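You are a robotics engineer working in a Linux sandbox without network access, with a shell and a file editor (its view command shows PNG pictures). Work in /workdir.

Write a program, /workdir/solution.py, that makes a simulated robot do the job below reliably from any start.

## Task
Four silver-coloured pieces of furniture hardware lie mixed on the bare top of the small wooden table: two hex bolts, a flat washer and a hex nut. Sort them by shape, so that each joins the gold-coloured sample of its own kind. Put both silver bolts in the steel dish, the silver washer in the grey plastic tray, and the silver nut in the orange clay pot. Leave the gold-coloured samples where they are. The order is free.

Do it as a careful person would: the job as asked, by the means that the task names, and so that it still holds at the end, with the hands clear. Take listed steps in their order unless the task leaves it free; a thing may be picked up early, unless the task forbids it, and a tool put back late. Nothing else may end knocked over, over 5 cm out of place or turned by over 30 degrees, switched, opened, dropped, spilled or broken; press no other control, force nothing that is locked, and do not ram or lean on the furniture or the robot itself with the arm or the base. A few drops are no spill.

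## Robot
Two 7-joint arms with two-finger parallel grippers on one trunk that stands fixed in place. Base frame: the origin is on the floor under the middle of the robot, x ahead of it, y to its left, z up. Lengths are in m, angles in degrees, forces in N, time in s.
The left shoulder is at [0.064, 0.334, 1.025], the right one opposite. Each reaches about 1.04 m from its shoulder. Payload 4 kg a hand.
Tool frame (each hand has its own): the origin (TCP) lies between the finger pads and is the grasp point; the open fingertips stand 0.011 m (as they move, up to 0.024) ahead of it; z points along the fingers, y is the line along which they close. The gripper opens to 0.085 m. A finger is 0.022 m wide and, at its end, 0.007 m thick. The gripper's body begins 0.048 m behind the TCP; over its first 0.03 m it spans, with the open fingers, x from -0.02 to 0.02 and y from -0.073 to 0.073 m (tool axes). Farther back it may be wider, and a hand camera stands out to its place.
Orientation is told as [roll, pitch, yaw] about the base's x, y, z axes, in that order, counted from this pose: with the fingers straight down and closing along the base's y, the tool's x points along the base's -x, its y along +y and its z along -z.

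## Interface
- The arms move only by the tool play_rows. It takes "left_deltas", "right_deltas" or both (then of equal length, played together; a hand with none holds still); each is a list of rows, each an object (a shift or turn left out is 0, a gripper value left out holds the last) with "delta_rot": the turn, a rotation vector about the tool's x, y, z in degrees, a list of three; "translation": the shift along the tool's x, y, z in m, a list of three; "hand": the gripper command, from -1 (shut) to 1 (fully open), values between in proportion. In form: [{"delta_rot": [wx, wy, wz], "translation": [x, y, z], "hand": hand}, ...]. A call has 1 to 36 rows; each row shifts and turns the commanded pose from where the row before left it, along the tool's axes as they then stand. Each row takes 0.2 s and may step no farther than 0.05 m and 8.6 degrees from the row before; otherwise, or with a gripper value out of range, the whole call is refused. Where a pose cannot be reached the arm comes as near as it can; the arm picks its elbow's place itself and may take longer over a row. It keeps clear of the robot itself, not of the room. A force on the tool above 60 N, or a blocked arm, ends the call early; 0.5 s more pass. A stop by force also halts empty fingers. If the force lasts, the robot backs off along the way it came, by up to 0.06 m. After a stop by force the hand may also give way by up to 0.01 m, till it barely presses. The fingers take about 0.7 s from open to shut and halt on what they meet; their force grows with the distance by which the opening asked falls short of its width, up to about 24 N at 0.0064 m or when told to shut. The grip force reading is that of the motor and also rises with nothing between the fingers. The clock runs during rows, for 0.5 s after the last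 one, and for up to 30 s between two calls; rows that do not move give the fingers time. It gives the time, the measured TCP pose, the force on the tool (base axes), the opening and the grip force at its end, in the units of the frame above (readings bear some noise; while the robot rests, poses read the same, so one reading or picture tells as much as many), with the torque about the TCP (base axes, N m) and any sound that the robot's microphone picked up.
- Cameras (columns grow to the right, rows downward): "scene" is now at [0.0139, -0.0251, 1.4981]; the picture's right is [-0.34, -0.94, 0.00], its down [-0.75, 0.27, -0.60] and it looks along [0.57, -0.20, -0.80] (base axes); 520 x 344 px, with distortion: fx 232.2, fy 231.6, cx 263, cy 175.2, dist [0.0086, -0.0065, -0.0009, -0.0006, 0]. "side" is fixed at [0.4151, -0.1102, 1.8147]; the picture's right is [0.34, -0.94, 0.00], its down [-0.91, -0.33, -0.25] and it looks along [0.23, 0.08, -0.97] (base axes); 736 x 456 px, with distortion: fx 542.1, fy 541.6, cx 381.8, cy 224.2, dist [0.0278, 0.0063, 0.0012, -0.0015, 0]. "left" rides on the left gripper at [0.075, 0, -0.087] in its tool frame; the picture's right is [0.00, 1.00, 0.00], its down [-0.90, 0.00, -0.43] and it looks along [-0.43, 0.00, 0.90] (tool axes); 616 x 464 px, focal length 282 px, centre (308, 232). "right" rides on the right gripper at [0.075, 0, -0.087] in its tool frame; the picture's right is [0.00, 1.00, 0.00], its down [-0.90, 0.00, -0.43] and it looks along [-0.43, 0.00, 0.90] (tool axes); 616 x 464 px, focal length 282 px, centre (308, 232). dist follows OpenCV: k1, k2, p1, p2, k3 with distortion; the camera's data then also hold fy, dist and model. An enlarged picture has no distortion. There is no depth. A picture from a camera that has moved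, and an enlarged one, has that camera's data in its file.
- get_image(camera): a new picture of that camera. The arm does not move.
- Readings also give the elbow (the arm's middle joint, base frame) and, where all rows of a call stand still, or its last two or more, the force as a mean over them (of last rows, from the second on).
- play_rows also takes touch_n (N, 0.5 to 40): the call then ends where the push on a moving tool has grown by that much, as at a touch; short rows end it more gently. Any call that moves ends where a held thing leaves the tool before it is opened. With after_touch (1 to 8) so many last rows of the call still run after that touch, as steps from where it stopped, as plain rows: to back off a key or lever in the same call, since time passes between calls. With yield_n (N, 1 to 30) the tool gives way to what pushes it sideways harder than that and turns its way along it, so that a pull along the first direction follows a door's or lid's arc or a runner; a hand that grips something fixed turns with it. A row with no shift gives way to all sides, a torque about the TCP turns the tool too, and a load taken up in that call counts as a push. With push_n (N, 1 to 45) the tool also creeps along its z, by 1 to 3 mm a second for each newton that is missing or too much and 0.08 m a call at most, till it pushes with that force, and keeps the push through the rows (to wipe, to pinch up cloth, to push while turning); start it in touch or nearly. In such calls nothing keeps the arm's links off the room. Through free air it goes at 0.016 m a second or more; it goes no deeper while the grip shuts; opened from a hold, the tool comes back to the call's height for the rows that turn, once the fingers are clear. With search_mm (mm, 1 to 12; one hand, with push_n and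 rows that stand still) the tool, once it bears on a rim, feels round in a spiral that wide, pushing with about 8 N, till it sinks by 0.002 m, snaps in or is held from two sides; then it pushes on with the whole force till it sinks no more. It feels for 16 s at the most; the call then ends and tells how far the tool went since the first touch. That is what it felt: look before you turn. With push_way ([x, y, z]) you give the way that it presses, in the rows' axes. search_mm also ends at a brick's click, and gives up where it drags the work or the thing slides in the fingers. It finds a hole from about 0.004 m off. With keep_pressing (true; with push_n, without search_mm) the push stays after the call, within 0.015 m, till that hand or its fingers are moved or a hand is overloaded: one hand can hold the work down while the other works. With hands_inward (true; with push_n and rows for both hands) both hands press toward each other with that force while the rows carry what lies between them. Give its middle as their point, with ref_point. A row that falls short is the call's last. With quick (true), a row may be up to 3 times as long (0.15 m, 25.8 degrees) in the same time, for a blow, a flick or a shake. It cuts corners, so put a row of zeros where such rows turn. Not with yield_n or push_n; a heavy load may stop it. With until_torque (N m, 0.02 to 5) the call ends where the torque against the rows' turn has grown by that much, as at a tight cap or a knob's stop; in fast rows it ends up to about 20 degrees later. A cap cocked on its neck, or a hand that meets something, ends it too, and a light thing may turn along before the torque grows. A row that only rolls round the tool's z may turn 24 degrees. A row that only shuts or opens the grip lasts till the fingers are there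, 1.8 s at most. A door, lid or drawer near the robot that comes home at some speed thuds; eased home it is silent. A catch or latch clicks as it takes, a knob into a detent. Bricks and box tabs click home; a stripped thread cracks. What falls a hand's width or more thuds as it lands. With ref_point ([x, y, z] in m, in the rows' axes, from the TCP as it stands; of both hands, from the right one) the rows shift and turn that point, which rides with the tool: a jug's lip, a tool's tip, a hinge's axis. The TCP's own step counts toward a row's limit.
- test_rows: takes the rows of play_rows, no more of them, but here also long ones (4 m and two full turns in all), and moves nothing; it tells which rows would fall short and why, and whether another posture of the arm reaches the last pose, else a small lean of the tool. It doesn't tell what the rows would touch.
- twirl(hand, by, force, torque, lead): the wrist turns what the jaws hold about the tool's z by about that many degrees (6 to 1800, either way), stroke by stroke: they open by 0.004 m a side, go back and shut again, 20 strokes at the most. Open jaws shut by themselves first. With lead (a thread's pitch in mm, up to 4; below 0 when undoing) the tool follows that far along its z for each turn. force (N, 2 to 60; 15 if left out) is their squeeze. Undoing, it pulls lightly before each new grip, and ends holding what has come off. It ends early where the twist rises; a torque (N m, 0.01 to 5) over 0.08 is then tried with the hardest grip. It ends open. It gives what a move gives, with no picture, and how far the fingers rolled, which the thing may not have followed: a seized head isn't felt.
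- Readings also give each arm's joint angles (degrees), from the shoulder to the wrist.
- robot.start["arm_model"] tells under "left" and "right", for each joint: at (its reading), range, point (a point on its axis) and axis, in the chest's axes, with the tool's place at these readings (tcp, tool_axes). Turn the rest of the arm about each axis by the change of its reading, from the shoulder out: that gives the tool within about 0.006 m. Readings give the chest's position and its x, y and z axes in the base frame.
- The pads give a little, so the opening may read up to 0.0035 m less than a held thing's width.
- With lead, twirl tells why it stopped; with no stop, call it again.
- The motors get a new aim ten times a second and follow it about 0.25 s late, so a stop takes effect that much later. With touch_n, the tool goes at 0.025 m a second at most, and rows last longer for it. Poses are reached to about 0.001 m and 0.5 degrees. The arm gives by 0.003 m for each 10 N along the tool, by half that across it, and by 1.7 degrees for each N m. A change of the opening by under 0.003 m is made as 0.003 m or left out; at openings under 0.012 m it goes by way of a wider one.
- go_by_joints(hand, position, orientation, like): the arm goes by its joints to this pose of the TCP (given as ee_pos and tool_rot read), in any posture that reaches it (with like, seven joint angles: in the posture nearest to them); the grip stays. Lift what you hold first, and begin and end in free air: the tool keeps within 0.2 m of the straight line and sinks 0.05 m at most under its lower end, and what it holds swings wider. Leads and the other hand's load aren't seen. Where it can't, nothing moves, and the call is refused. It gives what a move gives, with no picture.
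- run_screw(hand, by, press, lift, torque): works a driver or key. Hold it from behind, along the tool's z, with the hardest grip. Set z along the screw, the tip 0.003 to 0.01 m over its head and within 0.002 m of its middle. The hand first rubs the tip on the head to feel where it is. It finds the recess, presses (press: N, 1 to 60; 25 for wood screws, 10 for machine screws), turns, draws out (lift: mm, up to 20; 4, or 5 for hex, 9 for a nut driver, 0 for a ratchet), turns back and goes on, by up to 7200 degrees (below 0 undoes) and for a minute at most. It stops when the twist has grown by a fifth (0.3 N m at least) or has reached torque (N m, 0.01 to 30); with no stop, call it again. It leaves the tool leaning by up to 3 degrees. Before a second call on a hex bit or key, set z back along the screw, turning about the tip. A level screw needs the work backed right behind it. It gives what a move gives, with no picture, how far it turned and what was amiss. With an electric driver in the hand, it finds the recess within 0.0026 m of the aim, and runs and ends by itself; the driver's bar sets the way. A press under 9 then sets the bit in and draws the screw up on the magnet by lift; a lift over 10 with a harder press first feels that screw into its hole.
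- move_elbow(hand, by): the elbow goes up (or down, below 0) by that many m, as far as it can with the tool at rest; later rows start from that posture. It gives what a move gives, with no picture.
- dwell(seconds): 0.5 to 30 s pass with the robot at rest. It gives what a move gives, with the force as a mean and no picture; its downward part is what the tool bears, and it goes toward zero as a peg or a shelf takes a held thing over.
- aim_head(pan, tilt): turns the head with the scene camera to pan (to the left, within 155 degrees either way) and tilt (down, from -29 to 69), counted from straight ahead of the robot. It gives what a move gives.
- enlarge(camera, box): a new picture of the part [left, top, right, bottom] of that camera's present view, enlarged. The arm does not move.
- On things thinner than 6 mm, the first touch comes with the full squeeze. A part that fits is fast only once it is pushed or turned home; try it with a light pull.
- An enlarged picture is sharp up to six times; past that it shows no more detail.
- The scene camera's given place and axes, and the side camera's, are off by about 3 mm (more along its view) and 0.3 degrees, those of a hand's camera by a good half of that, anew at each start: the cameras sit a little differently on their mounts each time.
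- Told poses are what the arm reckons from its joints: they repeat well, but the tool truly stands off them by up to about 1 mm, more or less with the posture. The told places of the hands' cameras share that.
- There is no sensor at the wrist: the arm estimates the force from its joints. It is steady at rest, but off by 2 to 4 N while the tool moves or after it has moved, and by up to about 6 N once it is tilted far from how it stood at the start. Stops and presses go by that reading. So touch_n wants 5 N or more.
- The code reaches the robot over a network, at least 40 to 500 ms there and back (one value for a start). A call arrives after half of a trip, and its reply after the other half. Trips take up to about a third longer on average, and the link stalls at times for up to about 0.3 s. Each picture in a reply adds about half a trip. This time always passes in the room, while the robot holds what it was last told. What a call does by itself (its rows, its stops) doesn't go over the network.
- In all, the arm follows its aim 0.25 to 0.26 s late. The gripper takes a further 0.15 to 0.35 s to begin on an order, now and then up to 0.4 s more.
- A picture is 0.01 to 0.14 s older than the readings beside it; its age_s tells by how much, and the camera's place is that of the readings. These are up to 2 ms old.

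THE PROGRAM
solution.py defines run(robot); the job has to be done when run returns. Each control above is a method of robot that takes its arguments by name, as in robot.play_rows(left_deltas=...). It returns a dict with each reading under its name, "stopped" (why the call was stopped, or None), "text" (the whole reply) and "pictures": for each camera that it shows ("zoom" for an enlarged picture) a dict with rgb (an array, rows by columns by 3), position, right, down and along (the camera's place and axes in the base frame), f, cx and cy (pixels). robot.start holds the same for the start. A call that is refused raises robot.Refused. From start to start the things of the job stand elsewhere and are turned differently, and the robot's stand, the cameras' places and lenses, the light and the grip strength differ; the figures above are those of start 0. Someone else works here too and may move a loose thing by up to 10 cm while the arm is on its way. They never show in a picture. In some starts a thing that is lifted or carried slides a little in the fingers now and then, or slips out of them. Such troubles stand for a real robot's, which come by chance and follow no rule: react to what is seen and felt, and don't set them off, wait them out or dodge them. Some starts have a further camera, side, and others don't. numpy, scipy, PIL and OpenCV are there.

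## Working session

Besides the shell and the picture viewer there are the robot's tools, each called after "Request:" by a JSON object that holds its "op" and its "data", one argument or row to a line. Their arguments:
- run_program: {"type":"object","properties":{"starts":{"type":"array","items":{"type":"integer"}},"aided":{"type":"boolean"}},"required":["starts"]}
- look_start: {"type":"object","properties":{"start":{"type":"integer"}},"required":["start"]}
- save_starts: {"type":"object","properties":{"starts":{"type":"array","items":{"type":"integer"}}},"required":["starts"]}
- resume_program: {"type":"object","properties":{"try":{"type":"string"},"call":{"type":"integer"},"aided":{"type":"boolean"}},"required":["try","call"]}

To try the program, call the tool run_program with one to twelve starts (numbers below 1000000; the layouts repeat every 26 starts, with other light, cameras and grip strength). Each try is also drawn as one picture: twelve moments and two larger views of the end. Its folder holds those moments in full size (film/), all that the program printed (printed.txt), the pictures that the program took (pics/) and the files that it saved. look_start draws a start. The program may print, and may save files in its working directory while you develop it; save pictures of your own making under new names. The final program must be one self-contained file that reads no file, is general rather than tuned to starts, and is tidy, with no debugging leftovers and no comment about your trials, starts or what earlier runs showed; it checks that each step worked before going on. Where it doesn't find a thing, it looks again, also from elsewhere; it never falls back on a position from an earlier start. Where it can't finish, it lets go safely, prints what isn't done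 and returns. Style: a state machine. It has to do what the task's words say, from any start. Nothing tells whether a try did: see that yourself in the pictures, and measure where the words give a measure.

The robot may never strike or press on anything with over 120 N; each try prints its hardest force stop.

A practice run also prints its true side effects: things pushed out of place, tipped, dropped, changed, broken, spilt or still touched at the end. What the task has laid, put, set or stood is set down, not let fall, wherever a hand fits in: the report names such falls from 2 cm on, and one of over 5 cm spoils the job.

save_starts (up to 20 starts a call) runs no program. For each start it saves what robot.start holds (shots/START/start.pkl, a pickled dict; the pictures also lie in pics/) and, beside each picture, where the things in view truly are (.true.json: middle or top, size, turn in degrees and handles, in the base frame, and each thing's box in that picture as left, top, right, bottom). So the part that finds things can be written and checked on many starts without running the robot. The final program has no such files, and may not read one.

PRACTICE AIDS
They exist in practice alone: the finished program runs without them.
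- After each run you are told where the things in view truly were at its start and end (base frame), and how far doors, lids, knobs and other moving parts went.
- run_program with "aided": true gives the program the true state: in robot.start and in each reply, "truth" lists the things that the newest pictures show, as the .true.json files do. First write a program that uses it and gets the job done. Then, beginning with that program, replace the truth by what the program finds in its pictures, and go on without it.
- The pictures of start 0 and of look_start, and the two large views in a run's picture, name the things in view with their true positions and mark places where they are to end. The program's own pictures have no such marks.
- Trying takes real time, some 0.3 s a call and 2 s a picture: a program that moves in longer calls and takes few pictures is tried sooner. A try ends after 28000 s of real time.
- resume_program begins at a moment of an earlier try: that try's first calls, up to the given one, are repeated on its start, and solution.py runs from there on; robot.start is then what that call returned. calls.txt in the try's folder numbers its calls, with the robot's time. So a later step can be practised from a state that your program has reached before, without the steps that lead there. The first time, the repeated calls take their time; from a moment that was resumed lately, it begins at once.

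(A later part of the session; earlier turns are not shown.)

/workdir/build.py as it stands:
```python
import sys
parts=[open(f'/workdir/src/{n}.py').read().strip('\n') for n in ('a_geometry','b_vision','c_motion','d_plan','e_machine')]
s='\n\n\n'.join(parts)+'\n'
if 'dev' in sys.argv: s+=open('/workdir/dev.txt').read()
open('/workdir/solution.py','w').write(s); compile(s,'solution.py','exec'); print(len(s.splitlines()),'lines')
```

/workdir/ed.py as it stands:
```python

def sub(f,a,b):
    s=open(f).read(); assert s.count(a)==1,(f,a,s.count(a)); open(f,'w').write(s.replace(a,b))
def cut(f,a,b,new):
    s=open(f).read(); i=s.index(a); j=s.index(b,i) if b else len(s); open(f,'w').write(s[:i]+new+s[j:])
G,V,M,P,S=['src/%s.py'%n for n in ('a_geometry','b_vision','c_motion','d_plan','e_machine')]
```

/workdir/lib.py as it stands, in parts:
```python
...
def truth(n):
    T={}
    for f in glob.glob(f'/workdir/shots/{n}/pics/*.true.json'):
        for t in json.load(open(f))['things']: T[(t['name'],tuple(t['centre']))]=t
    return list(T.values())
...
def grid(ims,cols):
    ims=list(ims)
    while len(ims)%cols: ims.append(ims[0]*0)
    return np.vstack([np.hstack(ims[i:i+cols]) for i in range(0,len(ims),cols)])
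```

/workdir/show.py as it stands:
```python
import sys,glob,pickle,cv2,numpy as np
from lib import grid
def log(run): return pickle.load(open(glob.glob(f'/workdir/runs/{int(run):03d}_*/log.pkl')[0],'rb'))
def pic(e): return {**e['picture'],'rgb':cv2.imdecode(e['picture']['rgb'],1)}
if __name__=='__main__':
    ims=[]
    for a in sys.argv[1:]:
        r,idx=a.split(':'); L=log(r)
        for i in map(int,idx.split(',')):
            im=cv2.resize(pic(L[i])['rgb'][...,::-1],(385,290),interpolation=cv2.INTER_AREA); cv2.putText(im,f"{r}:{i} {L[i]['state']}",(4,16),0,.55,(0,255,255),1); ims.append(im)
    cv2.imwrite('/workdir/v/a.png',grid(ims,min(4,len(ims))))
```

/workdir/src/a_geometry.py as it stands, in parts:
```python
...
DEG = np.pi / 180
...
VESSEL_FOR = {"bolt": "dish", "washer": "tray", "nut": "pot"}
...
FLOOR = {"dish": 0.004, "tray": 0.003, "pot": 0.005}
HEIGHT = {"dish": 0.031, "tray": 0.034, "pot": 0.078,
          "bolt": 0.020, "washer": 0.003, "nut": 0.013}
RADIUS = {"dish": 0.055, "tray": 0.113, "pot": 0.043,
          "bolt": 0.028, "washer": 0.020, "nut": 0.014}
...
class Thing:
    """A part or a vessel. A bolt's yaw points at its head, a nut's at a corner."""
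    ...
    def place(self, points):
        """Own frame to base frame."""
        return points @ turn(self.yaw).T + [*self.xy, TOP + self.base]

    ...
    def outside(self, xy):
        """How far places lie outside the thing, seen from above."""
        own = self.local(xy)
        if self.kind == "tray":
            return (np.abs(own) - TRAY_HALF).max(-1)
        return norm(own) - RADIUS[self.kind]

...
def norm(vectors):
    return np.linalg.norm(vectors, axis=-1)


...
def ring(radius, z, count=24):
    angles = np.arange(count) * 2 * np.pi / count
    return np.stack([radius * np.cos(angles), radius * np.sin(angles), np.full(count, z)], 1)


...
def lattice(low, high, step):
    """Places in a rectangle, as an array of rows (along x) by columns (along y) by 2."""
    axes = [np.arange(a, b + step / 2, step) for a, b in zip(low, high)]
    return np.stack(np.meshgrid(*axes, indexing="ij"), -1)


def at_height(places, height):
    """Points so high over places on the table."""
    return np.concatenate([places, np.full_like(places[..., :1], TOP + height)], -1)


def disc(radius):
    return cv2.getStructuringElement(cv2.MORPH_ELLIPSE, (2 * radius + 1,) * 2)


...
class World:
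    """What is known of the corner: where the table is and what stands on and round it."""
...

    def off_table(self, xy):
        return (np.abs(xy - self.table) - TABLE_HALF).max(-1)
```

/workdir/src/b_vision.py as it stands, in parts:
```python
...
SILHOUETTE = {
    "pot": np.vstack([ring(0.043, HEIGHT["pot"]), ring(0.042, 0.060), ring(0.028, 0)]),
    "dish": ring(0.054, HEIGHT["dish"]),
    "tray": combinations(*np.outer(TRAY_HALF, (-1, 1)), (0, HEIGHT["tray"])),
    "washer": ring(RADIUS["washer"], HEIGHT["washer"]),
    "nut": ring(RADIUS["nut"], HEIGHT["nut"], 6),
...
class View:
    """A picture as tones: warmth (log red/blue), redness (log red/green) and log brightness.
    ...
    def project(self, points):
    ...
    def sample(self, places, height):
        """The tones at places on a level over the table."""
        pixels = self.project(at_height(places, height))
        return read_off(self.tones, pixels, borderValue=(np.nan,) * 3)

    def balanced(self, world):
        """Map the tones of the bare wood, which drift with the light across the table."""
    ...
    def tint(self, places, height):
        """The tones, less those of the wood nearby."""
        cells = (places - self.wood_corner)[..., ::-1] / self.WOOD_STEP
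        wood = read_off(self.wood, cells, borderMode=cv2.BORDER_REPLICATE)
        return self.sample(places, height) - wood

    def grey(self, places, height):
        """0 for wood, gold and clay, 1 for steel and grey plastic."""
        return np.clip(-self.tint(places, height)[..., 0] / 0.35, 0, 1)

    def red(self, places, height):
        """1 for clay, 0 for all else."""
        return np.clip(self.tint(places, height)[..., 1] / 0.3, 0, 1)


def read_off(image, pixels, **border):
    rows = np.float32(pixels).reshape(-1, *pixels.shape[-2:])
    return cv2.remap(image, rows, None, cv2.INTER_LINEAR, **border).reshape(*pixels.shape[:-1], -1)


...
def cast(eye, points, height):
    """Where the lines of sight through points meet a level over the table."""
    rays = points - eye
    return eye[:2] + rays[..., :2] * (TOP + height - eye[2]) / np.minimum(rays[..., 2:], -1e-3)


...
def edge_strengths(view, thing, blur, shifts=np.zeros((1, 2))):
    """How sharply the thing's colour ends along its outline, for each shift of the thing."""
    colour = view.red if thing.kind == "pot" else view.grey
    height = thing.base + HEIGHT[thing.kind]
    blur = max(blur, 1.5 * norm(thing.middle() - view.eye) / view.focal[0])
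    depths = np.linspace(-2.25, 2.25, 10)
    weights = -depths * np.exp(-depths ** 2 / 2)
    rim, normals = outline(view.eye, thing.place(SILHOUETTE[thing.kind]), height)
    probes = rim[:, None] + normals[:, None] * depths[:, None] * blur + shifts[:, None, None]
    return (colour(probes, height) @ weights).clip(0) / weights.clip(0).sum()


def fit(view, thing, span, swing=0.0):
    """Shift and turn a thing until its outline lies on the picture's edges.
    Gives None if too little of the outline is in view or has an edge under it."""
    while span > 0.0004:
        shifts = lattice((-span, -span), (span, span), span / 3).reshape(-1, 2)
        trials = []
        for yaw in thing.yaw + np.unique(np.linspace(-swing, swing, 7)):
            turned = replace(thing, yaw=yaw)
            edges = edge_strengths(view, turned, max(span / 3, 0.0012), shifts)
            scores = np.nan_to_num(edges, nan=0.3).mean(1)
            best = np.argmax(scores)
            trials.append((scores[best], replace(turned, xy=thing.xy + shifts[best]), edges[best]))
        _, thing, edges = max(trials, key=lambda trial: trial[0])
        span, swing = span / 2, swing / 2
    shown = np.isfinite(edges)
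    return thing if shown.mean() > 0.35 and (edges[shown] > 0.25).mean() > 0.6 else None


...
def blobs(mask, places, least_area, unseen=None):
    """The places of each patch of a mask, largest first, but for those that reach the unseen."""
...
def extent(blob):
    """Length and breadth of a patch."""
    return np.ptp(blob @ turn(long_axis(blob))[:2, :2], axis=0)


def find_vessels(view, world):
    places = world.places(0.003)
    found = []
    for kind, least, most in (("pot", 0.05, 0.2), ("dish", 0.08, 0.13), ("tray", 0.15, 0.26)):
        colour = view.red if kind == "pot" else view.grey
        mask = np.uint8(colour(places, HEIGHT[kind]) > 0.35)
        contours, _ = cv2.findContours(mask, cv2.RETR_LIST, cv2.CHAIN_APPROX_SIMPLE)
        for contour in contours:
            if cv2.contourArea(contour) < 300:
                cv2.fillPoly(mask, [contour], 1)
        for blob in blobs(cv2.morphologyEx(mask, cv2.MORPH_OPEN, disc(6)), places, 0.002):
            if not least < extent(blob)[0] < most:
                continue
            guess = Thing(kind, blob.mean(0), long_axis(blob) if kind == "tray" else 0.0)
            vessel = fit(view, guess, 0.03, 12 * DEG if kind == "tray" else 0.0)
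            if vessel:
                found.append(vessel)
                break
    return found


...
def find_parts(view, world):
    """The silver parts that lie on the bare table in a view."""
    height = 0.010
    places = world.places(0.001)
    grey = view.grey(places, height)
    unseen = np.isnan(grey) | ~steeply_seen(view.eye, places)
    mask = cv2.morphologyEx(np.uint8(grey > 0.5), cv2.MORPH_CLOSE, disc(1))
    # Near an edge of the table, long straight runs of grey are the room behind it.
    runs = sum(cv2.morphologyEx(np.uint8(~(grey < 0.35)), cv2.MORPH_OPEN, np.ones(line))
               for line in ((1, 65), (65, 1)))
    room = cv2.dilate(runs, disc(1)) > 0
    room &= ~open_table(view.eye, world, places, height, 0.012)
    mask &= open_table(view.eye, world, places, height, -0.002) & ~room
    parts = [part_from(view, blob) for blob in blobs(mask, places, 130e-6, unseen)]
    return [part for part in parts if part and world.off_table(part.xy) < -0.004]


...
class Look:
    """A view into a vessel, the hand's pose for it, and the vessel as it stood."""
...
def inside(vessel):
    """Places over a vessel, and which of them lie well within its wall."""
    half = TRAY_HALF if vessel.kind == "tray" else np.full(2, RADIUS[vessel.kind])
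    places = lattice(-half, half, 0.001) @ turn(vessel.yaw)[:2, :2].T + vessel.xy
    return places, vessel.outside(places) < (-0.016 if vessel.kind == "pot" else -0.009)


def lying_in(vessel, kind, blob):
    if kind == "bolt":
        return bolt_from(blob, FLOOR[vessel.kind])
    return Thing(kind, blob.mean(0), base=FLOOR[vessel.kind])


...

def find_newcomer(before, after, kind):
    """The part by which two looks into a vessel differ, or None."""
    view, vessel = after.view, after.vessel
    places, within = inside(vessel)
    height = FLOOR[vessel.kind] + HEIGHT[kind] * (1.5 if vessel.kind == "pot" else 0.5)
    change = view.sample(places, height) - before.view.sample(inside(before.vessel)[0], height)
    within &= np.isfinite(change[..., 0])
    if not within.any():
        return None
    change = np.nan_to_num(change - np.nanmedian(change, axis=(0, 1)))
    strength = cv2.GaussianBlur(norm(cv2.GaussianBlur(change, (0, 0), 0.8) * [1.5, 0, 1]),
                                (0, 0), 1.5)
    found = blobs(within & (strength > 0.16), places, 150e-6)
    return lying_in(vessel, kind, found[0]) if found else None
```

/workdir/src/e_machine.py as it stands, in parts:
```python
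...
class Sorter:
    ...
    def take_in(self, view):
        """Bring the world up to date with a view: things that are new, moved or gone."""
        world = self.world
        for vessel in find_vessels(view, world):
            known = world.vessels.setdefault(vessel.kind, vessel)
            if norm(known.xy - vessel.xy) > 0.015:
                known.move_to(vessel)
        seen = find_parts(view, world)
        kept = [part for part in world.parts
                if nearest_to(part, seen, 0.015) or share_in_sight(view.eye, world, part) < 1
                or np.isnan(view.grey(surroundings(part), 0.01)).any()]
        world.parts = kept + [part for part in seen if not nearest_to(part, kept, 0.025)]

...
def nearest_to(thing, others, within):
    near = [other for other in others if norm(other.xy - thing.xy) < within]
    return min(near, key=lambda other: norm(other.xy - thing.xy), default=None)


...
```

```bash
cd /workdir; sed -i "s#def log(run): .*#def folder(run):\n    r,_,n=str(run).partition('s'); return glob.glob(f'/workdir/runs/{int(r):03d}_start{n or \"*\"}')[0]\ndef log(run): return pickle.load(open(folder(run)+'/log.pkl','rb'))#" show.py; cut -c1-215 runs/007_start7/trace.txt | grep -v "^recover\|^let_go\|^carry"; echo; cut -c1-215 runs/007_start16/trace.txt | grep -v "^recover\|^let_go\|^carry" | head -26
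```

```text
orient t0 cpu0.3 p0 tip [ 0.3753 -0.2649  1.121 ] tilt 0 j3 71 op 0.0852 
make_room t18 cpu0.3 p0 tip [ 0.4315 -0.252   1.1117] tilt 5 j3 6 op 0.0852 [-66. -20.   1.  70.   2. 110. 138.] [18.  5.  6. 85. -0. 85.  0.]
survey t22 cpu0.6 p1 tip [ 0.65   -0.1491  1.2162] tilt 20 j3 -1 op 0.0852 table [ 0.745 -0.125] pot(0.7474,0.0618,0) dish(0.7502,-0.0756,0) tray(0.7778,-0.2896,180) washer(0.5673,-0.1557,0) bolt(0.6446,0.0449,183,L
study t27 cpu0.6 p3 tip [ 0.725  -0.2927  0.94  ] tilt 15 j3 2 op 0.0852 tray(0.7773,-0.2881,180) washer(0.8177,-0.2881,0)
inspect t32 cpu0.6 p5 tip [ 0.5187 -0.172   0.8856] tilt 15 j3 -3 op 0.0852 washer(0.5672,-0.1557,0) of 5
approach t36 cpu1.1 p5 tip [ 0.5665 -0.1556  0.8334] tilt 0 j3 -3 op 0.0564 angles [200.   0.   0.] skew 0 cost 0.0 sink 0.0000
   stop: stopped in row 9 (right hand): the force on the tool changed by as much as was asked; the  F [-1.5 -0.9  1.1]
take t44 cpu0.0 p6 tip [ 0.5677 -0.1556  0.7987] tilt 0 j3 -3 op 0.0392 
lower t52 cpu0.1 p8 tip [ 0.7574 -0.288   0.8076] tilt 0 j3 30 op 0.0392 
confirm t64 cpu0.6 p10 tip [ 0.7254 -0.2922  0.941 ] tilt 15 j3 -10 op 0.0852 tray(0.7773,-0.2884,180) washer(0.8177,-0.2884,360) washer(0.7727,-0.2805,0)
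study t68 cpu0.5 p12 tip [ 0.7014 -0.0936  0.9383] tilt 15 j3 -13 op 0.0852 dish(0.7502,-0.0756,0)
survey t73 cpu0.5 p13 tip [ 0.6495 -0.1532  1.2153] tilt 20 j3 -12 op 0.0852 table [ 0.745 -0.125] pot(0.7474,0.0618,0) dish(0.7502,-0.0756,0) tray(0.7773,-0.2884,180) bolt(0.6446,0.0449,183,L43) nut(0.6827,-0.1891,
study t78 cpu0.4 p15 tip [0.6942 0.0094 0.9498] tilt 27 j3 -20 op 0.0852 pot(0.7472,0.0613,0) nut(0.7472,0.0613,0)
inspect t83 cpu0.7 p17 tip [ 0.6327 -0.2001  0.8898] tilt 15 j3 -10 op 0.0852 nut(0.6822,-0.1892,351) of 5
approach t93 cpu4.6 p17 tip [ 0.6823 -0.188   0.8404] tilt 15 j3 4 op 0.0400 angles [111.   0. -15.] skew 0 cost 0.6 sink 0.0000
take t98 cpu0.0 p18 tip [ 0.6817 -0.188   0.805 ] tilt 15 j3 3 op 0.0244 
lower t106 cpu0.1 p20 tip [0.7483 0.0628 0.8406] tilt 15 j3 17 op 0.0244 
confirm t118 cpu0.4 p22 tip [0.6944 0.0094 0.9482] tilt 27 j3 -16 op 0.0852 pot(0.7454,0.0613,0) nut(0.7454,0.0613,0) nut(0.7441,0.0604,0)
study t121 cpu0.5 p24 tip [ 0.7018 -0.0934  0.9377] tilt 15 j3 -7 op 0.0852 dish(0.7482,-0.0779,0) bolt(0.7474,-0.0784,89,L49)
inspect t124 cpu0.7 p26 tip [ 0.6583 -0.129   0.8926] tilt 15 j3 -6 op 0.0852 bolt(0.7058,-0.1131,138,L40) of 3
survey t130 cpu0.5 p27 tip [ 0.6491 -0.1531  1.2151] tilt 20 j3 -6 op 0.0852 table [ 0.745 -0.125] pot(0.7454,0.0613,0) dish(0.7482,-0.0779,0) tray(0.7773,-0.2884,180) bolt(0.6446,0.0449,183,L43) bolt(0.5467,0.0534,
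inspect t137 cpu0.6 p29 tip [ 0.6503 -0.1001  0.8918] tilt 15 j3 -8 op 0.0852 bolt(0.6979,-0.0821,111,L53) of 2
survey t143 cpu0.4 p30 tip [ 0.6493 -0.153   1.2147] tilt 20 j3 -7 op 0.0852 table [ 0.745 -0.125] pot(0.7454,0.0613,0) dish(0.7482,-0.0779,0) tray(0.7773,-0.2884,180) bolt(0.6446,0.0449,183,L43) bolt(0.5467,0.0534,
inspect t150 cpu0.8 p32 tip [0.6017 0.0181 0.8922] tilt 15 j3 -10 op 0.0852 bolt(0.6446,0.0449,187,L40) of 2
approach t156 cpu1.6 p32 tip [0.6501 0.0462 0.8381] tilt 10 j3 -1 op 0.0316 angles [-173.    0.   10.] skew 0 cost 0.2 sink 0.0000
take t156 cpu0.4 p33 tip [0.6501 0.0462 0.8381] tilt 10 j3 -1 op 0.0316 
survey t165 cpu0.5 p34 tip [ 0.6498 -0.1523  1.215 ] tilt 20 j3 -4 op 0.0852 table [ 0.745 -0.125] pot(0.7454,0.0613,0) dish(0.7482,-0.0779,0) tray(0.7773,-0.2884,180) bolt(0.5467,0.0534,48,L51) bolt(0.6348,0.1200,1
inspect t172 cpu0.6 p36 tip [0.5954 0.0898 0.8926] tilt 15 j3 -9 op 0.0852 bolt(0.6355,0.1194,180,L40) of 2
approach t179 cpu1.9 p36 tip [0.6405 0.1207 0.8393] tilt 8 j3 -1 op 0.0320 angles [180.  -6.   5.] skew 0 cost 0.5 sink 0.0000
take t185 cpu0.1 p37 tip [0.6411 0.1213 0.8043] tilt 8 j3 -1 op 0.0092 
lower t194 cpu0.1 p39 tip [ 0.7724 -0.0804  0.8138] tilt 6 j3 12 op 0.0092 
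confirm t206 cpu0.6 p41 tip [ 0.7014 -0.0925  0.9365] tilt 15 j3 -7 op 0.0848 dish(0.7482,-0.0776,0) bolt(0.7474,-0.0781,89,L49) bolt(0.7708,-0.0688,299,L53)
inspect t212 cpu0.6 p43 tip [0.5046 0.0489 0.8953] tilt 10 j3 -1 op 0.0848 bolt(0.5459,0.0531,44,L50) of 1
approach t221 cpu1.8 p43 tip [0.5474 0.0548 0.8372] tilt 10 j3 -11 op 0.0320 angles [224.   0. -10.] skew 0 cost 0.1 sink 0.0000
take t227 cpu0.1 p44 tip [0.5468 0.0549 0.8028] tilt 10 j3 -11 op 0.0080 
lower t239 cpu0.1 p46 tip [ 0.7282 -0.0743  0.8172] tilt 3 j3 12 op 0.0080 
confirm t252 cpu0.6 p48 tip [ 0.7019 -0.0925  0.9366] tilt 15 j3 -11 op 0.0848 dish(0.7482,-0.0776,0) bolt(0.7474,-0.0781,89,L49) bolt(0.7708,-0.0688,299,L53)
survey t302 cpu3.5 p56 tip [0.8543 0.0326 0.8726] tilt 31 j3 -11 op 0.0848 table [ 0.745 -0.125] pot(0.7454,0.0613,0) dish(0.7482,-0.0776,0) tray(0.7773,-0.2884,180)
confirm t308 cpu0.5 p58 tip [ 0.701  -0.0923  0.9355] tilt 15 j3 -5 op 0.0848 dish(0.7482,-0.0776,0) bolt(0.7474,-0.0781,89,L49) bolt(0.7708,-0.0688,299,L53)
survey t368 cpu3.8 p66 tip [0.853  0.033  0.8722] tilt 31 j3 -6 op 0.0848 table [ 0.745 -0.125] pot(0.7454,0.0613,0) dish(0.7482,-0.0776,0) tray(0.7773,-0.2884,180)
finish t376 cpu0.1 p66 tip [ 0.6551 -0.1501  1.1627] tilt 20 j3 -0 op 0.0848 

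orient t0 cpu0.3 p0 tip [ 0.4329 -0.1552  1.0659] tilt 0 j3 -41 op 0.0853 
make_room t11 cpu0.3 p0 tip [ 0.4031 -0.1677  1.1114] tilt 5 j3 -1 op 0.0853 [ 31. -30.   0.  85.   1. 110. 149.] [24.  5. -1. 85. -0. 85.  0.]
survey t15 cpu0.6 p1 tip [0.4297 0.0993 1.2158] tilt 20 j3 -12 op 0.0853 table [0.5  0.17] pot(0.5303,0.2638,0) dish(0.5336,0.1251,0) tray(0.5602,-0.0895,181) washer(0.4055,-0.0820,0) nut(0.5795,0.0111,348) bolt(0.3
study t20 cpu0.5 p3 tip [0.4956 0.0884 0.9387] tilt 15 j3 -9 op 0.0853 dish(0.5336,0.1251,0)
survey t25 cpu0.6 p4 tip [0.4342 0.0956 1.2155] tilt 20 j3 -12 op 0.0853 table [0.5  0.17] pot(0.5303,0.2638,0) dish(0.5336,0.1251,0) tray(0.5602,-0.0895,181) washer(0.4055,-0.0820,0) nut(0.5795,0.0111,348) bolt(0.3
study t31 cpu0.7 p6 tip [ 0.5131 -0.1126  0.9396] tilt 15 j3 -4 op 0.0853 tray(0.5597,-0.0860,180) washer(0.6004,-0.0865,0)
inspect t35 cpu0.6 p8 tip [ 0.3642 -0.1121  0.8846] tilt 15 j3 -9 op 0.0853 washer(0.4070,-0.0820,0) of 5
approach t39 cpu1.2 p8 tip [ 0.4072 -0.0823  0.8336] tilt 0 j3 -6 op 0.0564 angles [220.   0.   0.] skew 0 cost 0.0 sink 0.0000
   stop: stopped in row 8 (right hand): the force on the tool changed by as much as was asked; the  F [1.3 0.4 1.3]
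take t47 cpu0.0 p9 tip [ 0.407  -0.0821  0.7996] tilt 0 j3 -6 op 0.0394 
lower t54 cpu0.1 p11 tip [ 0.5397 -0.085   0.8084] tilt 0 j3 32 op 0.0388 
confirm t65 cpu0.7 p13 tip [ 0.5125 -0.1122  0.9409] tilt 15 j3 -26 op 0.0853 tray(0.5597,-0.0863,180) washer(0.6004,-0.0867,0) washer(0.4961,-0.1111,0)
study t71 cpu0.5 p15 tip [0.4949 0.0889 0.9388] tilt 15 j3 -12 op 0.0853 dish(0.5336,0.1251,0)
survey t77 cpu0.5 p16 tip [0.4329 0.0949 1.2156] tilt 20 j3 -15 op 0.0853 table [0.5  0.17] pot(0.5303,0.2638,0) dish(0.5336,0.1251,0) tray(0.5597,-0.0863,180) nut(0.5795,0.0111,348) bolt(0.3572,-0.0273,194,L53) bol
study t82 cpu0.5 p18 tip [0.4947 0.0889 0.9386] tilt 15 j3 -12 op 0.0853 dish(0.5336,0.1251,0)
survey t88 cpu0.5 p19 tip [0.433  0.0957 1.2154] tilt 20 j3 -15 op 0.0853 table [0.5  0.17] pot(0.5303,0.2638,0) dish(0.5336,0.1251,0) tray(0.5597,-0.0863,180) nut(0.5795,0.0111,348) bolt(0.3572,-0.0273,194,L53) bol
study t93 cpu0.3 p21 tip [0.4959 0.223  0.9623] tilt 15 j3 -13 op 0.0853 pot(0.5303,0.2638,0) nut(0.5303,0.2638,0)
inspect t98 cpu0.8 p23 tip [ 0.5368 -0.0161  0.8901] tilt 15 j3 -10 op 0.0853 nut(0.5799,0.0116,348) of 4
approach t107 cpu2.9 p23 tip [0.5802 0.0135 0.8423] tilt 12 j3 -31 op 0.0394 angles [288.  -6.  10.] skew 0 cost 0.8 sink 0.0000
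take t107 cpu0.3 p24 tip [0.5802 0.0135 0.8423] tilt 12 j3 -31 op 0.0394 
survey t116 cpu0.5 p25 tip [0.4338 0.0953 1.2157] tilt 20 j3 2 op 0.0853 table [0.5  0.17] pot(0.5303,0.2638,0) dish(0.5336,0.1251,0) tray(0.5597,-0.0863,180) bolt(0.3572,-0.0273,194,L53) bolt(0.2690,0.1137,277,L41)
inspect t123 cpu0.8 p27 tip [0.6066 0.0344 0.8907] tilt 15 j3 6 op 0.0853 nut(0.6475,0.0610,351) of 4
approach t131 cpu3.0 p27 tip [0.6483 0.063  0.8439] tilt 16 j3 -4 op 0.0401 angles [231.  -6.  15.] skew 0 cost 0.7 sink 0.0000
take t136 cpu0.1 p28 tip [0.6481 0.0629 0.8084] tilt 16 j3 -5 op 0.0245 
lower t144 cpu0.1 p30 tip [0.5305 0.2655 0.8397] tilt 8 j3 3 op 0.0245 
confirm t153 cpu0.3 p32 tip [0.4971 0.2233 0.9631] tilt 15 j3 4 op 0.0853 pot(0.5288,0.2640,0) nut(0.5288,0.2640,0) nut(0.5279,0.2624,0)
```

```bash
cd /workdir && export OMP_NUM_THREADS=1 && cat > rv.py <<'EOF'
from offline import *
from show import log,pic,folder
def world_of(e):
    w=World(e['table']); w.vessels={v['kind']:Thing(**v) for v in e['vessels']}; w.parts=[Thing(**v) for v in e['parts']]; return w
def view_of(e):
    w=world_of(e); return View(pic(e),e['hidden']).balanced(w),w
def col(x):
    o=cv2.applyColorMap(np.clip(np.nan_to_num(x)*255,0,255).astype(np.uint8),cv2.COLORMAP_JET); o[np.isnan(x)]=0; return np.ascontiguousarray(o[::-1,::-1])
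def rgb(e,v,pl,h): return np.ascontiguousarray(cv2.remap(pic(e)['rgb'],np.float32(v.project(at_height(pl,h))),None,1)[::-1,::-1,::-1])
def tag(im,s): cv2.putText(im,s,(2,12),0,.42,(0,255,255),1); return im
EOF
cat > dbg.py <<'EOF'
from rv import *
ims=[]
for r,i,k in (('7s7',11,'dish'),('7s7',47,'dish'),('7s16',2,'dish'),('7s16',0,'dish'),('7s7',26,'dish'),('7s7',20,'dish'),('7s7',9,'tray'),('7s16',12,'tray'),('7s16',5,'tray')):
    e=log(r)[i]; v,w=view_of(e); c=w.vessels[k].xy; R_=.08 if k=='dish' else .11; pl=lattice(c-R_,c+R_,R_/125)
    ims+=[tag(rgb(e,v,pl,.031),f'{r}:{i}'),col(.3-v.tint(pl,.031)[...,0]*.8)]
cv2.imwrite('v/a.png',grid(ims,6))
EOF
python3 dbg.py
```

```text
Traceback (most recent call last):
  File "/workdir/dbg.py", line 4, in <module>
    e=log(r)[i]; v,w=view_of(e); c=w.vessels[k].xy; R_=.08 if k=='dish' else .11; pl=lattice(c-R_,c+R_,R_/125)
                                   ~~~~~~~~~^^^
KeyError: 'dish'
```

View /workdir/v/a.png

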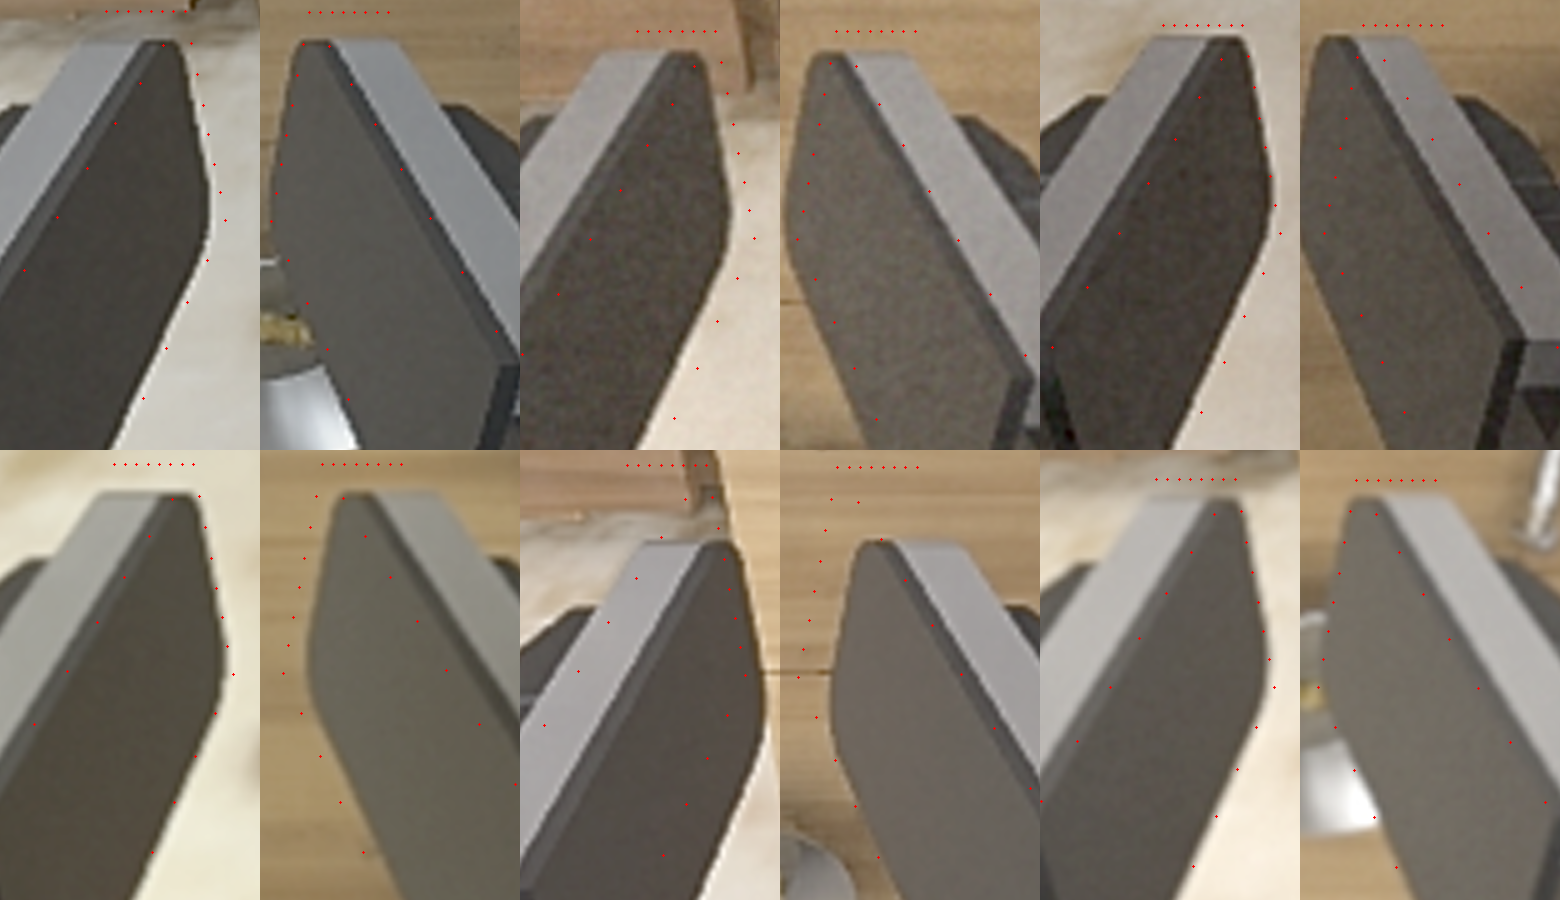

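```bash
cd /workdir && export OMP_NUM_THREADS=1 && rm v/a.png; sed -i "s/('7s16',0,'dish')/('7s16',3,'dish')/" dbg.py && python3 dbg.py
```

```text
(no output)
```

View /workdir/v/a.png

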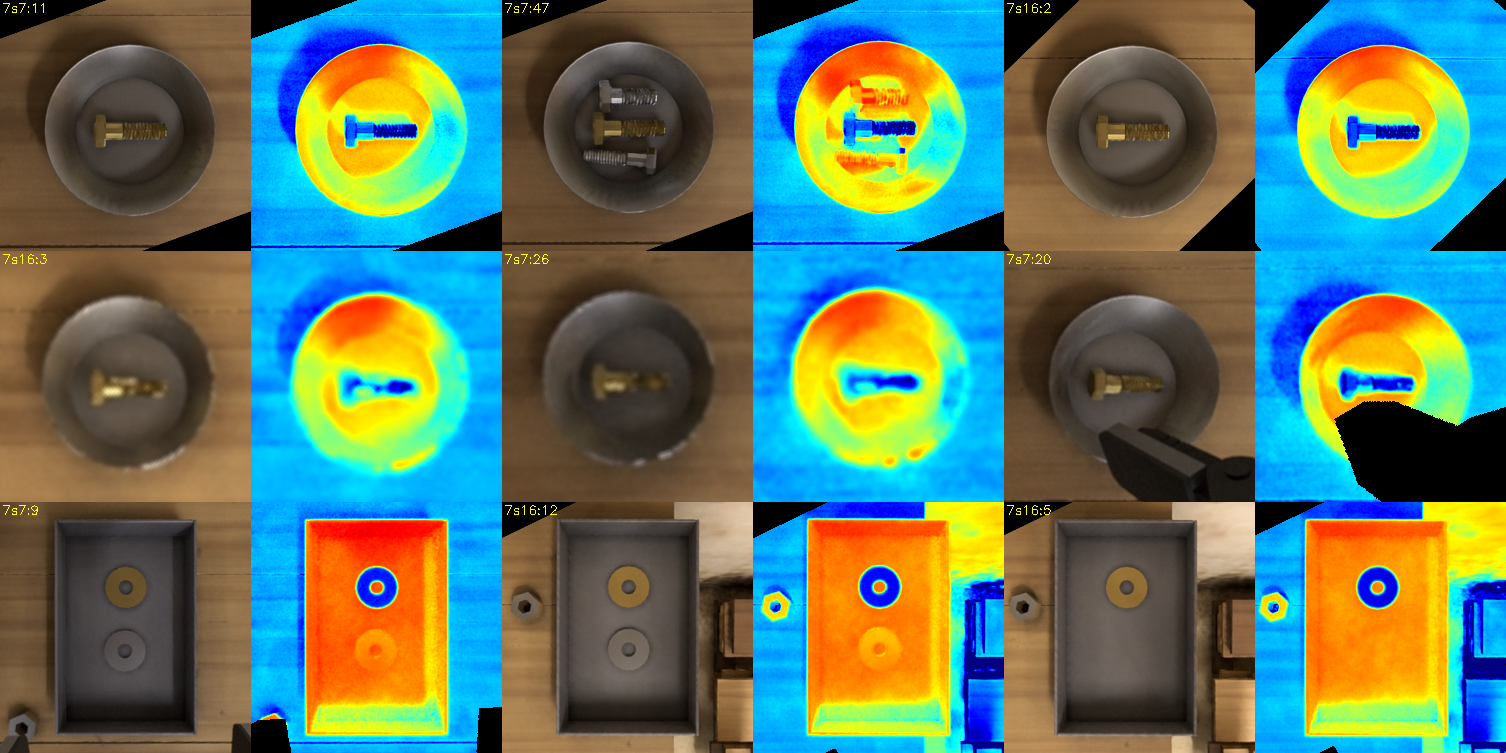

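```bash
cd /workdir && export OMP_NUM_THREADS=1 && rm v/a.png; cat > dbg.py <<'EOF'
from rv import *
e=log('7s16')[2]; v,w=view_of(e); d=w.vessels['dish']
P=cast(v.eye,d.place(SILHOUETTE['dish']),.031); print(len(P),len(cv2.convexHull(np.float32(P))), len(cv2.convexHull(np.int32(P*1e5))))
ims=[]
def edges(v,pl,h):
    t=np.nan_to_num(v.sample(pl,h))[...,::2]; t=cv2.GaussianBlur(t,(0,0),.9)
    return np.sqrt(sum(g**2 for g in np.gradient(t,axis=(0,1))).sum(-1))
for r,i,j,k in (('7s7',2,9,'tray'),('7s16',5,12,'tray'),('7s7',23,40,'dish'),('7s7',40,47,'dish'),('7s7',47,57,'dish'),('6',20,28,'dish'),('6',2,10,'pot'),('7s7',14,21,'pot'),('7s16',20,31,'pot')):
    L=log(r); a,_=view_of(L[i]); b,w=view_of(L[j]); V=w.vessels[k]
    A=fit(a,V,.012) or V; B=fit(b,V,.012) or V
    h={'tray':.005,'dish':.014,'pot':.022}[k]
    ea,eb=edges(a,inside(A)[0],h),edges(b,inside(B)[0],h)
    new=(eb-1.3*cv2.dilate(ea,disc(1)))*inside(B)[1]
    ims+=[cv2.resize(x,(250,250)) for x in (rgb(L[j],b,inside(B)[0],h),col(new*10))]
cv2.imwrite('v/a.png',grid(ims,6))
EOF
python3 dbg.py
```

```text
24 24 24
```

View /workdir/v/a.png

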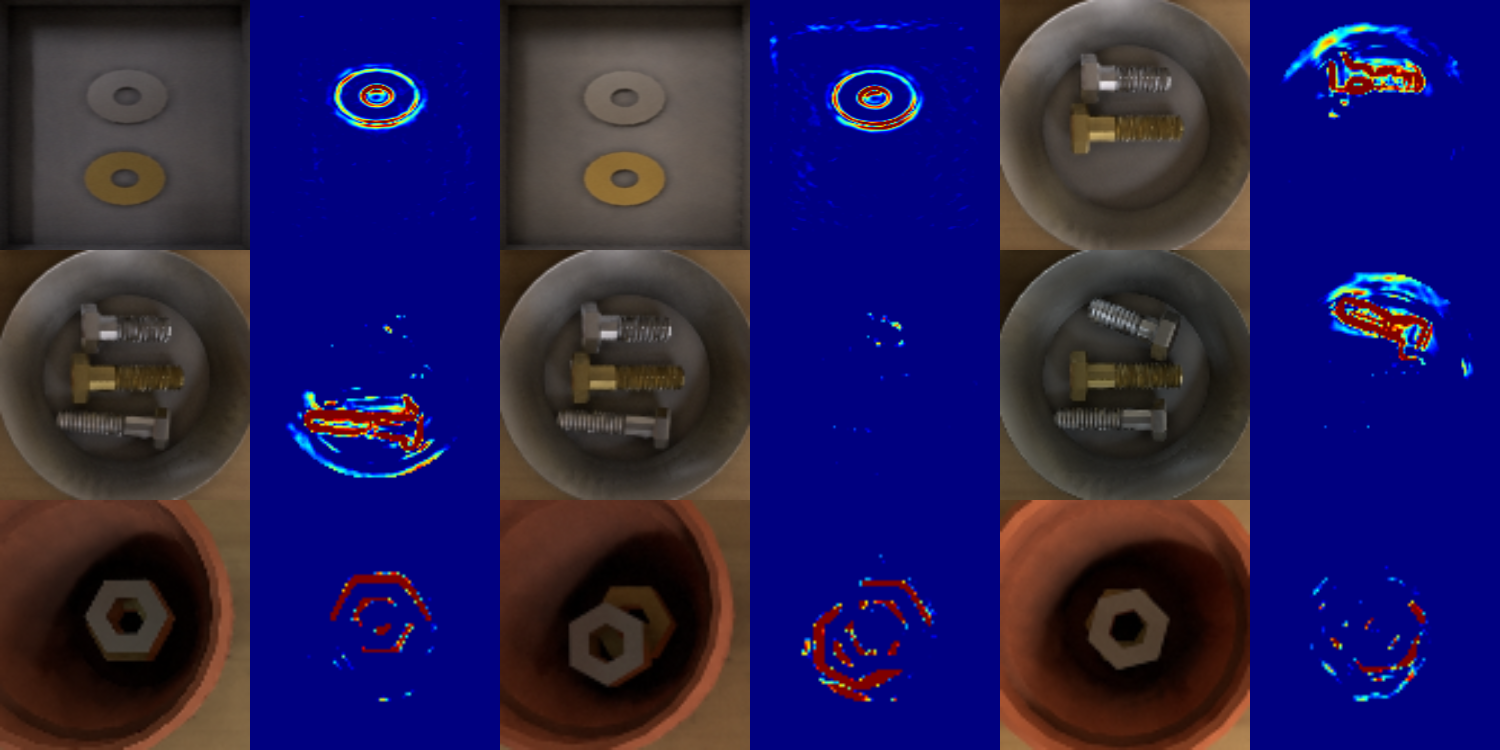

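```bash
cd /workdir && export OMP_NUM_THREADS=1 && cat > dbg.py <<'EOF'
from rv import *
for r,i,c,k in (('7s16',2,(.530,.1245),'dish'),('7s7',11,(.7475,-.0785),'dish'),('7s16',20,(.530,.264),'pot')):
    e=log(r)[i]; v,w=view_of(e); d=Thing(k,np.array(c))
    print(edge_strengths(v,d,.0012)[0][::3].round(2))
    rs=np.arange(.036,.062,.0002); dirs=ring(1,0,12)[:,:2]
    g=(v.grey if k=='dish' else v.red)(d.xy+dirs[:,None]*rs[:,None],HEIGHT[k]); print((rs[np.diff(g,axis=1).argmin(1)]*1000).round(1))
EOF
python3 dbg.py; grep -n '"dish": ring' src/b_vision.py; python3 -c "
from lib import *
print([(t['name'],t['size']) for t in truth(16)])"
```

```text
[0.58 0.58 0.72 0.88 0.99 0.97 0.77 0.66 0.62 0.47 0.14 0.   0.   0.06
 0.   0.   0.05 0.15 0.22 0.55]
[55.  54.6 54.2 53.8 54.2 54.4 55.4 56.  56.2 56.2 55.8 55.4]
[0.6  0.58 0.54 0.58 0.74 0.73 0.3  0.24 0.33 0.38 0.17 0.18 0.18 0.34
 0.23 0.29 0.36 0.55 0.6  0.8 ]
[54.8 54.8 54.8 54.6 54.8 55.  55.4 55.2 54.8 54.8 54.8 54.6]
[0.76 0.87 0.9  0.88 0.91 0.94 0.91 0.87 0.93 0.94 0.93 0.93 0.91 0.83
 0.87 0.78 0.87 0.89 0.82 0.95]
[43.  43.  60.4 42.6 42.6 42.6 42.8 43.  43.2 43.4 43.2 43.2]
11:    "dish": ring(0.054, HEIGHT["dish"]),Traceback (most recent call last):
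  File "<string>", line 3, in <module>
    print([(t['name'],t['size']) for t in truth(16)])
                      ~^^^^^^^^
KeyError: 'size'
```

```bash
cd /workdir && export OMP_NUM_THREADS=1 && python3 - <<'EOF'
from ed import *
sub(V,'"dish": ring(0.054, HEIGHT["dish"])','"dish": ring(RADIUS["dish"], HEIGHT["dish"])')
cut(V,"    def grey(self, places, height):","def read_off(",'''    def grey(self, places, height):
        """0 for wood, gold and clay, 1 for steel and grey plastic."""
        return np.clip(-self.tint(places, height)[..., 0] / 0.35, 0, 1)

    def coloured_like(self, kind, places, height):
        """From 0 for wood to 1 for the colour of a kind of thing."""
        if kind == "pot":
            return np.clip(self.tint(places, height)[..., 1] / 0.3, 0, 1)
        gain = 1.7 if kind == "dish" else 1  # it mirrors the room, so is only just grey in places
        return np.minimum(gain * self.grey(places, height), 1)


''')
sub(V,'''    colour = view.red if thing.kind == "pot" else view.grey
''','')
sub(V,"    return (colour(probes, height) @ weights).clip(0) / weights.clip(0).sum()","    steps = view.coloured_like(thing.kind, probes, height) @ weights\n    return steps.clip(0) / weights.clip(0).sum()")
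sub(V,'''        colour = view.red if kind == "pot" else view.grey
        mask = np.uint8(colour(places, HEIGHT[kind]) > 0.35)''','''        mask = np.uint8(view.coloured_like(kind, places, HEIGHT[kind]) > 0.45)''')
sub(V,"scores = np.nan_to_num(edges, nan=0.3).mean(1)","scores = np.sqrt(np.nan_to_num(edges, nan=0.3) + 0.1).mean(1)")
sub(V,"(edges[shown] > 0.25).mean() > 0.6","(edges[shown] > 0.2).mean() > 0.6")
sub(V,"    return [part for part in parts if part and world.off_table(part.xy) < -0.004]","    return [part for part in parts if part and world.is_bare(part.xy)]")
sub(G,"    def off_table(self, xy):",'''    def is_bare(self, xy):
        return (self.off_table(xy) < -0.004
                and all(vessel.outside(xy) > 0.003 for vessel in self.vessels.values()))

    def off_table(self, xy):''')
cut(V,"def find_newcomer(",None,'''def find_newcomer(before, after, kind):
    """The part that shows as new edges or a new colour in the later of two looks, or None."""
    vessel = after.vessel
    places, within = inside(vessel)
    height = FLOOR[vessel.kind] + HEIGHT[kind] * (1.3 if vessel.kind == "pot" else 0.5)
    old, new = (cv2.GaussianBlur(look.view.sample(inside(look.vessel)[0], height), (0, 0), 0.9)
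                for look in (before, after))
    old_edges, new_edges = (np.nan_to_num(norm(np.dstack(np.gradient(tones, axis=(0, 1)))), nan=nan)
                            for tones, nan in ((old, 9), (new, 0)))
    least, reach = (0.022, 8) if kind == "washer" else (0.06, 4)
    fresh = new_edges - 1.3 * cv2.dilate(old_edges, disc(1)) > least
    if vessel.kind == "pot":
        fresh |= cv2.erode(np.uint8(np.abs(new - old)[..., 0] > 0.3), disc(1)) > 0
    _, labels, stats, _ = cv2.connectedComponentsWithStats(np.uint8(fresh & within))
    strokes = np.uint8((labels > 0) & (stats[labels, cv2.CC_STAT_AREA] > 25))
    found = blobs(cv2.morphologyEx(strokes, cv2.MORPH_CLOSE, disc(reach)), places, 150e-6)
    found = [blob for blob in found if extent(blob)[0] < 0.085]
    return lying_in(vessel, kind, found[0]) if found else None
''')
sub(S,"        world.parts = kept + [part for part in seen if not nearest_to(part, kept, 0.025)]","""        kept = [part for part in kept if world.is_bare(part.xy)]
        world.parts = kept + [part for part in seen if not nearest_to(part, kept, 0.025)]""")
EOF
cat > dbg.py <<'EOF'
from rv import *
for r,i,j,k in (('7s7',2,9,'tray'),('7s16',5,12,'tray'),('7s7',23,40,'dish'),('7s7',40,47,'dish'),('7s7',47,57,'dish'),('7s7',11,23,'dish'),('7s16',2,14,'dish'),('6',20,28,'dish'),('6',2,10,'pot'),('7s7',14,21,'pot'),('7s16',20,31,'pot')):
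    L=log(r); a,_=view_of(L[i]); b,w=view_of(L[j]); V=w.vessels[k]
    A=fit(a,V,.012); B=fit(b,V,.012)
    t=find_newcomer(Look(0,a,A),Look(0,b,B),{v:p for p,v in VESSEL_FOR.items()}[k])
    print(r,i,j,k,A.xy.round(4),B.xy.round(4),t and (t.xy.round(3),round(t.yaw/DEG),round(t.length,3)))
for r,idx in (('7s7',(0,12,18,19,26,29)),('7s16',(0,3,28,29)),('6',(0,7,8))):
    L=log(r)
    for i in idx:
        v,w=view_of(L[i])
        if L[i]['state']=='lower': print(r,i,'pot',fit(v,w.vessels['pot'],.006)); continue
        w.vessels={x.kind:x for x in find_vessels(v,w)}
        print(r,i,[(x.kind,x.xy.round(4).tolist()) for x in w.vessels.values()],[p.kind for p in find_parts(v,w)])
EOF
python3 dbg.py; python3 build.py dev
```

```text
7s7 2 9 tray [ 0.7773 -0.2881] [ 0.7773 -0.2884] (array([ 0.757, -0.287]), 0, 0.051)
7s16 5 12 tray [ 0.5597 -0.0863] [ 0.5597 -0.0863] (array([ 0.542, -0.086]), 0, 0.051)
7s7 23 40 dish [ 0.747  -0.0786] [ 0.747  -0.0784] (array([ 0.769, -0.078]), 90, np.float64(0.042))
7s7 40 47 dish [ 0.747  -0.0784] [ 0.747  -0.0786] (array([ 0.727, -0.076]), 267, np.float64(0.053))
7s7 47 57 dish [ 0.747  -0.0786] [ 0.7472 -0.0789] None
7s7 11 23 dish [ 0.747  -0.0784] [ 0.747  -0.0786] None
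7s16 2 14 dish [0.5299 0.1234] [0.5299 0.1236] None
6 20 28 dish [ 0.7481 -0.0276] [ 0.7481 -0.0276] (array([ 0.772, -0.03 ]), 250, np.float64(0.045))
6 2 10 pot [0.7478 0.1124] [0.7475 0.1127] (array([0.75 , 0.109]), 0, 0.051)
7s7 14 21 pot [0.7472 0.0613] [0.7454 0.0613] (array([0.74 , 0.065]), 0, 0.051)
7s16 20 31 pot [0.5303 0.2638] [0.5288 0.264 ] (array([0.525, 0.261]), 0, 0.051)
7s7 0 [('pot', [0.7475, 0.0617]), ('dish', [0.7488, -0.0779]), ('tray', [0.7778, -0.2897])] ['washer', 'bolt', 'nut', 'bolt']
7s7 12 [('pot', [0.7477, 0.0619]), ('dish', [0.7491, -0.0762]), ('tray', [0.7779, -0.2893])] ['nut', 'bolt', 'bolt']
7s7 18 pot Thing(kind='pot', xy=array([0.74893   , 0.06158932]), yaw=np.float64(0.0), length=0.051, base=0.0, contents=[])
7s7 19 pot Thing(kind='pot', xy=array([0.74918   , 0.06183932]), yaw=np.float64(0.0), length=0.051, base=0.0, contents=[])
7s7 26 [('pot', [0.7459, 0.0619]), ('dish', [0.7497, -0.0768]), ('tray', [0.7776, -0.2899])] ['bolt', 'bolt']
7s7 29 [('pot', [0.7456, 0.062]), ('dish', [0.7497, -0.0763]), ('tray', [0.7774, -0.2898])] ['bolt', 'bolt']
7s16 0 [('pot', [0.5304, 0.2637]), ('dish', [0.5327, 0.1242]), ('tray', [0.5599, -0.0891])] ['washer', 'nut', 'bolt', 'bolt']
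7s16 3 [('pot', [0.5302, 0.2636]), ('dish', [0.5309, 0.124]), ('tray', [0.5587, -0.0893])] ['washer', 'nut', 'bolt', 'bolt']
7s16 28 pot Thing(kind='pot', xy=array([0.53028901, 0.26326309]), yaw=np.float64(0.0), length=0.051, base=0.0, contents=[])
7s16 29 pot Thing(kind='pot', xy=array([0.53028901, 0.26326309]), yaw=np.float64(0.0), length=0.051, base=0.0, contents=[])
6 0 [('pot', [0.7498, 0.1121]), ('dish', [0.7501, -0.0278]), ('tray', [0.7803, -0.2395])] ['washer', 'nut', 'bolt']
6 7 pot Thing(kind='pot', xy=array([0.7475357 , 0.11216113]), yaw=np.float64(0.0), length=0.051, base=0.0, contents=[])
6 8 pot Thing(kind='pot', xy=array([0.7470357 , 0.11216113]), yaw=np.float64(0.0), length=0.051, base=0.0, contents=[])
1585 lines
```

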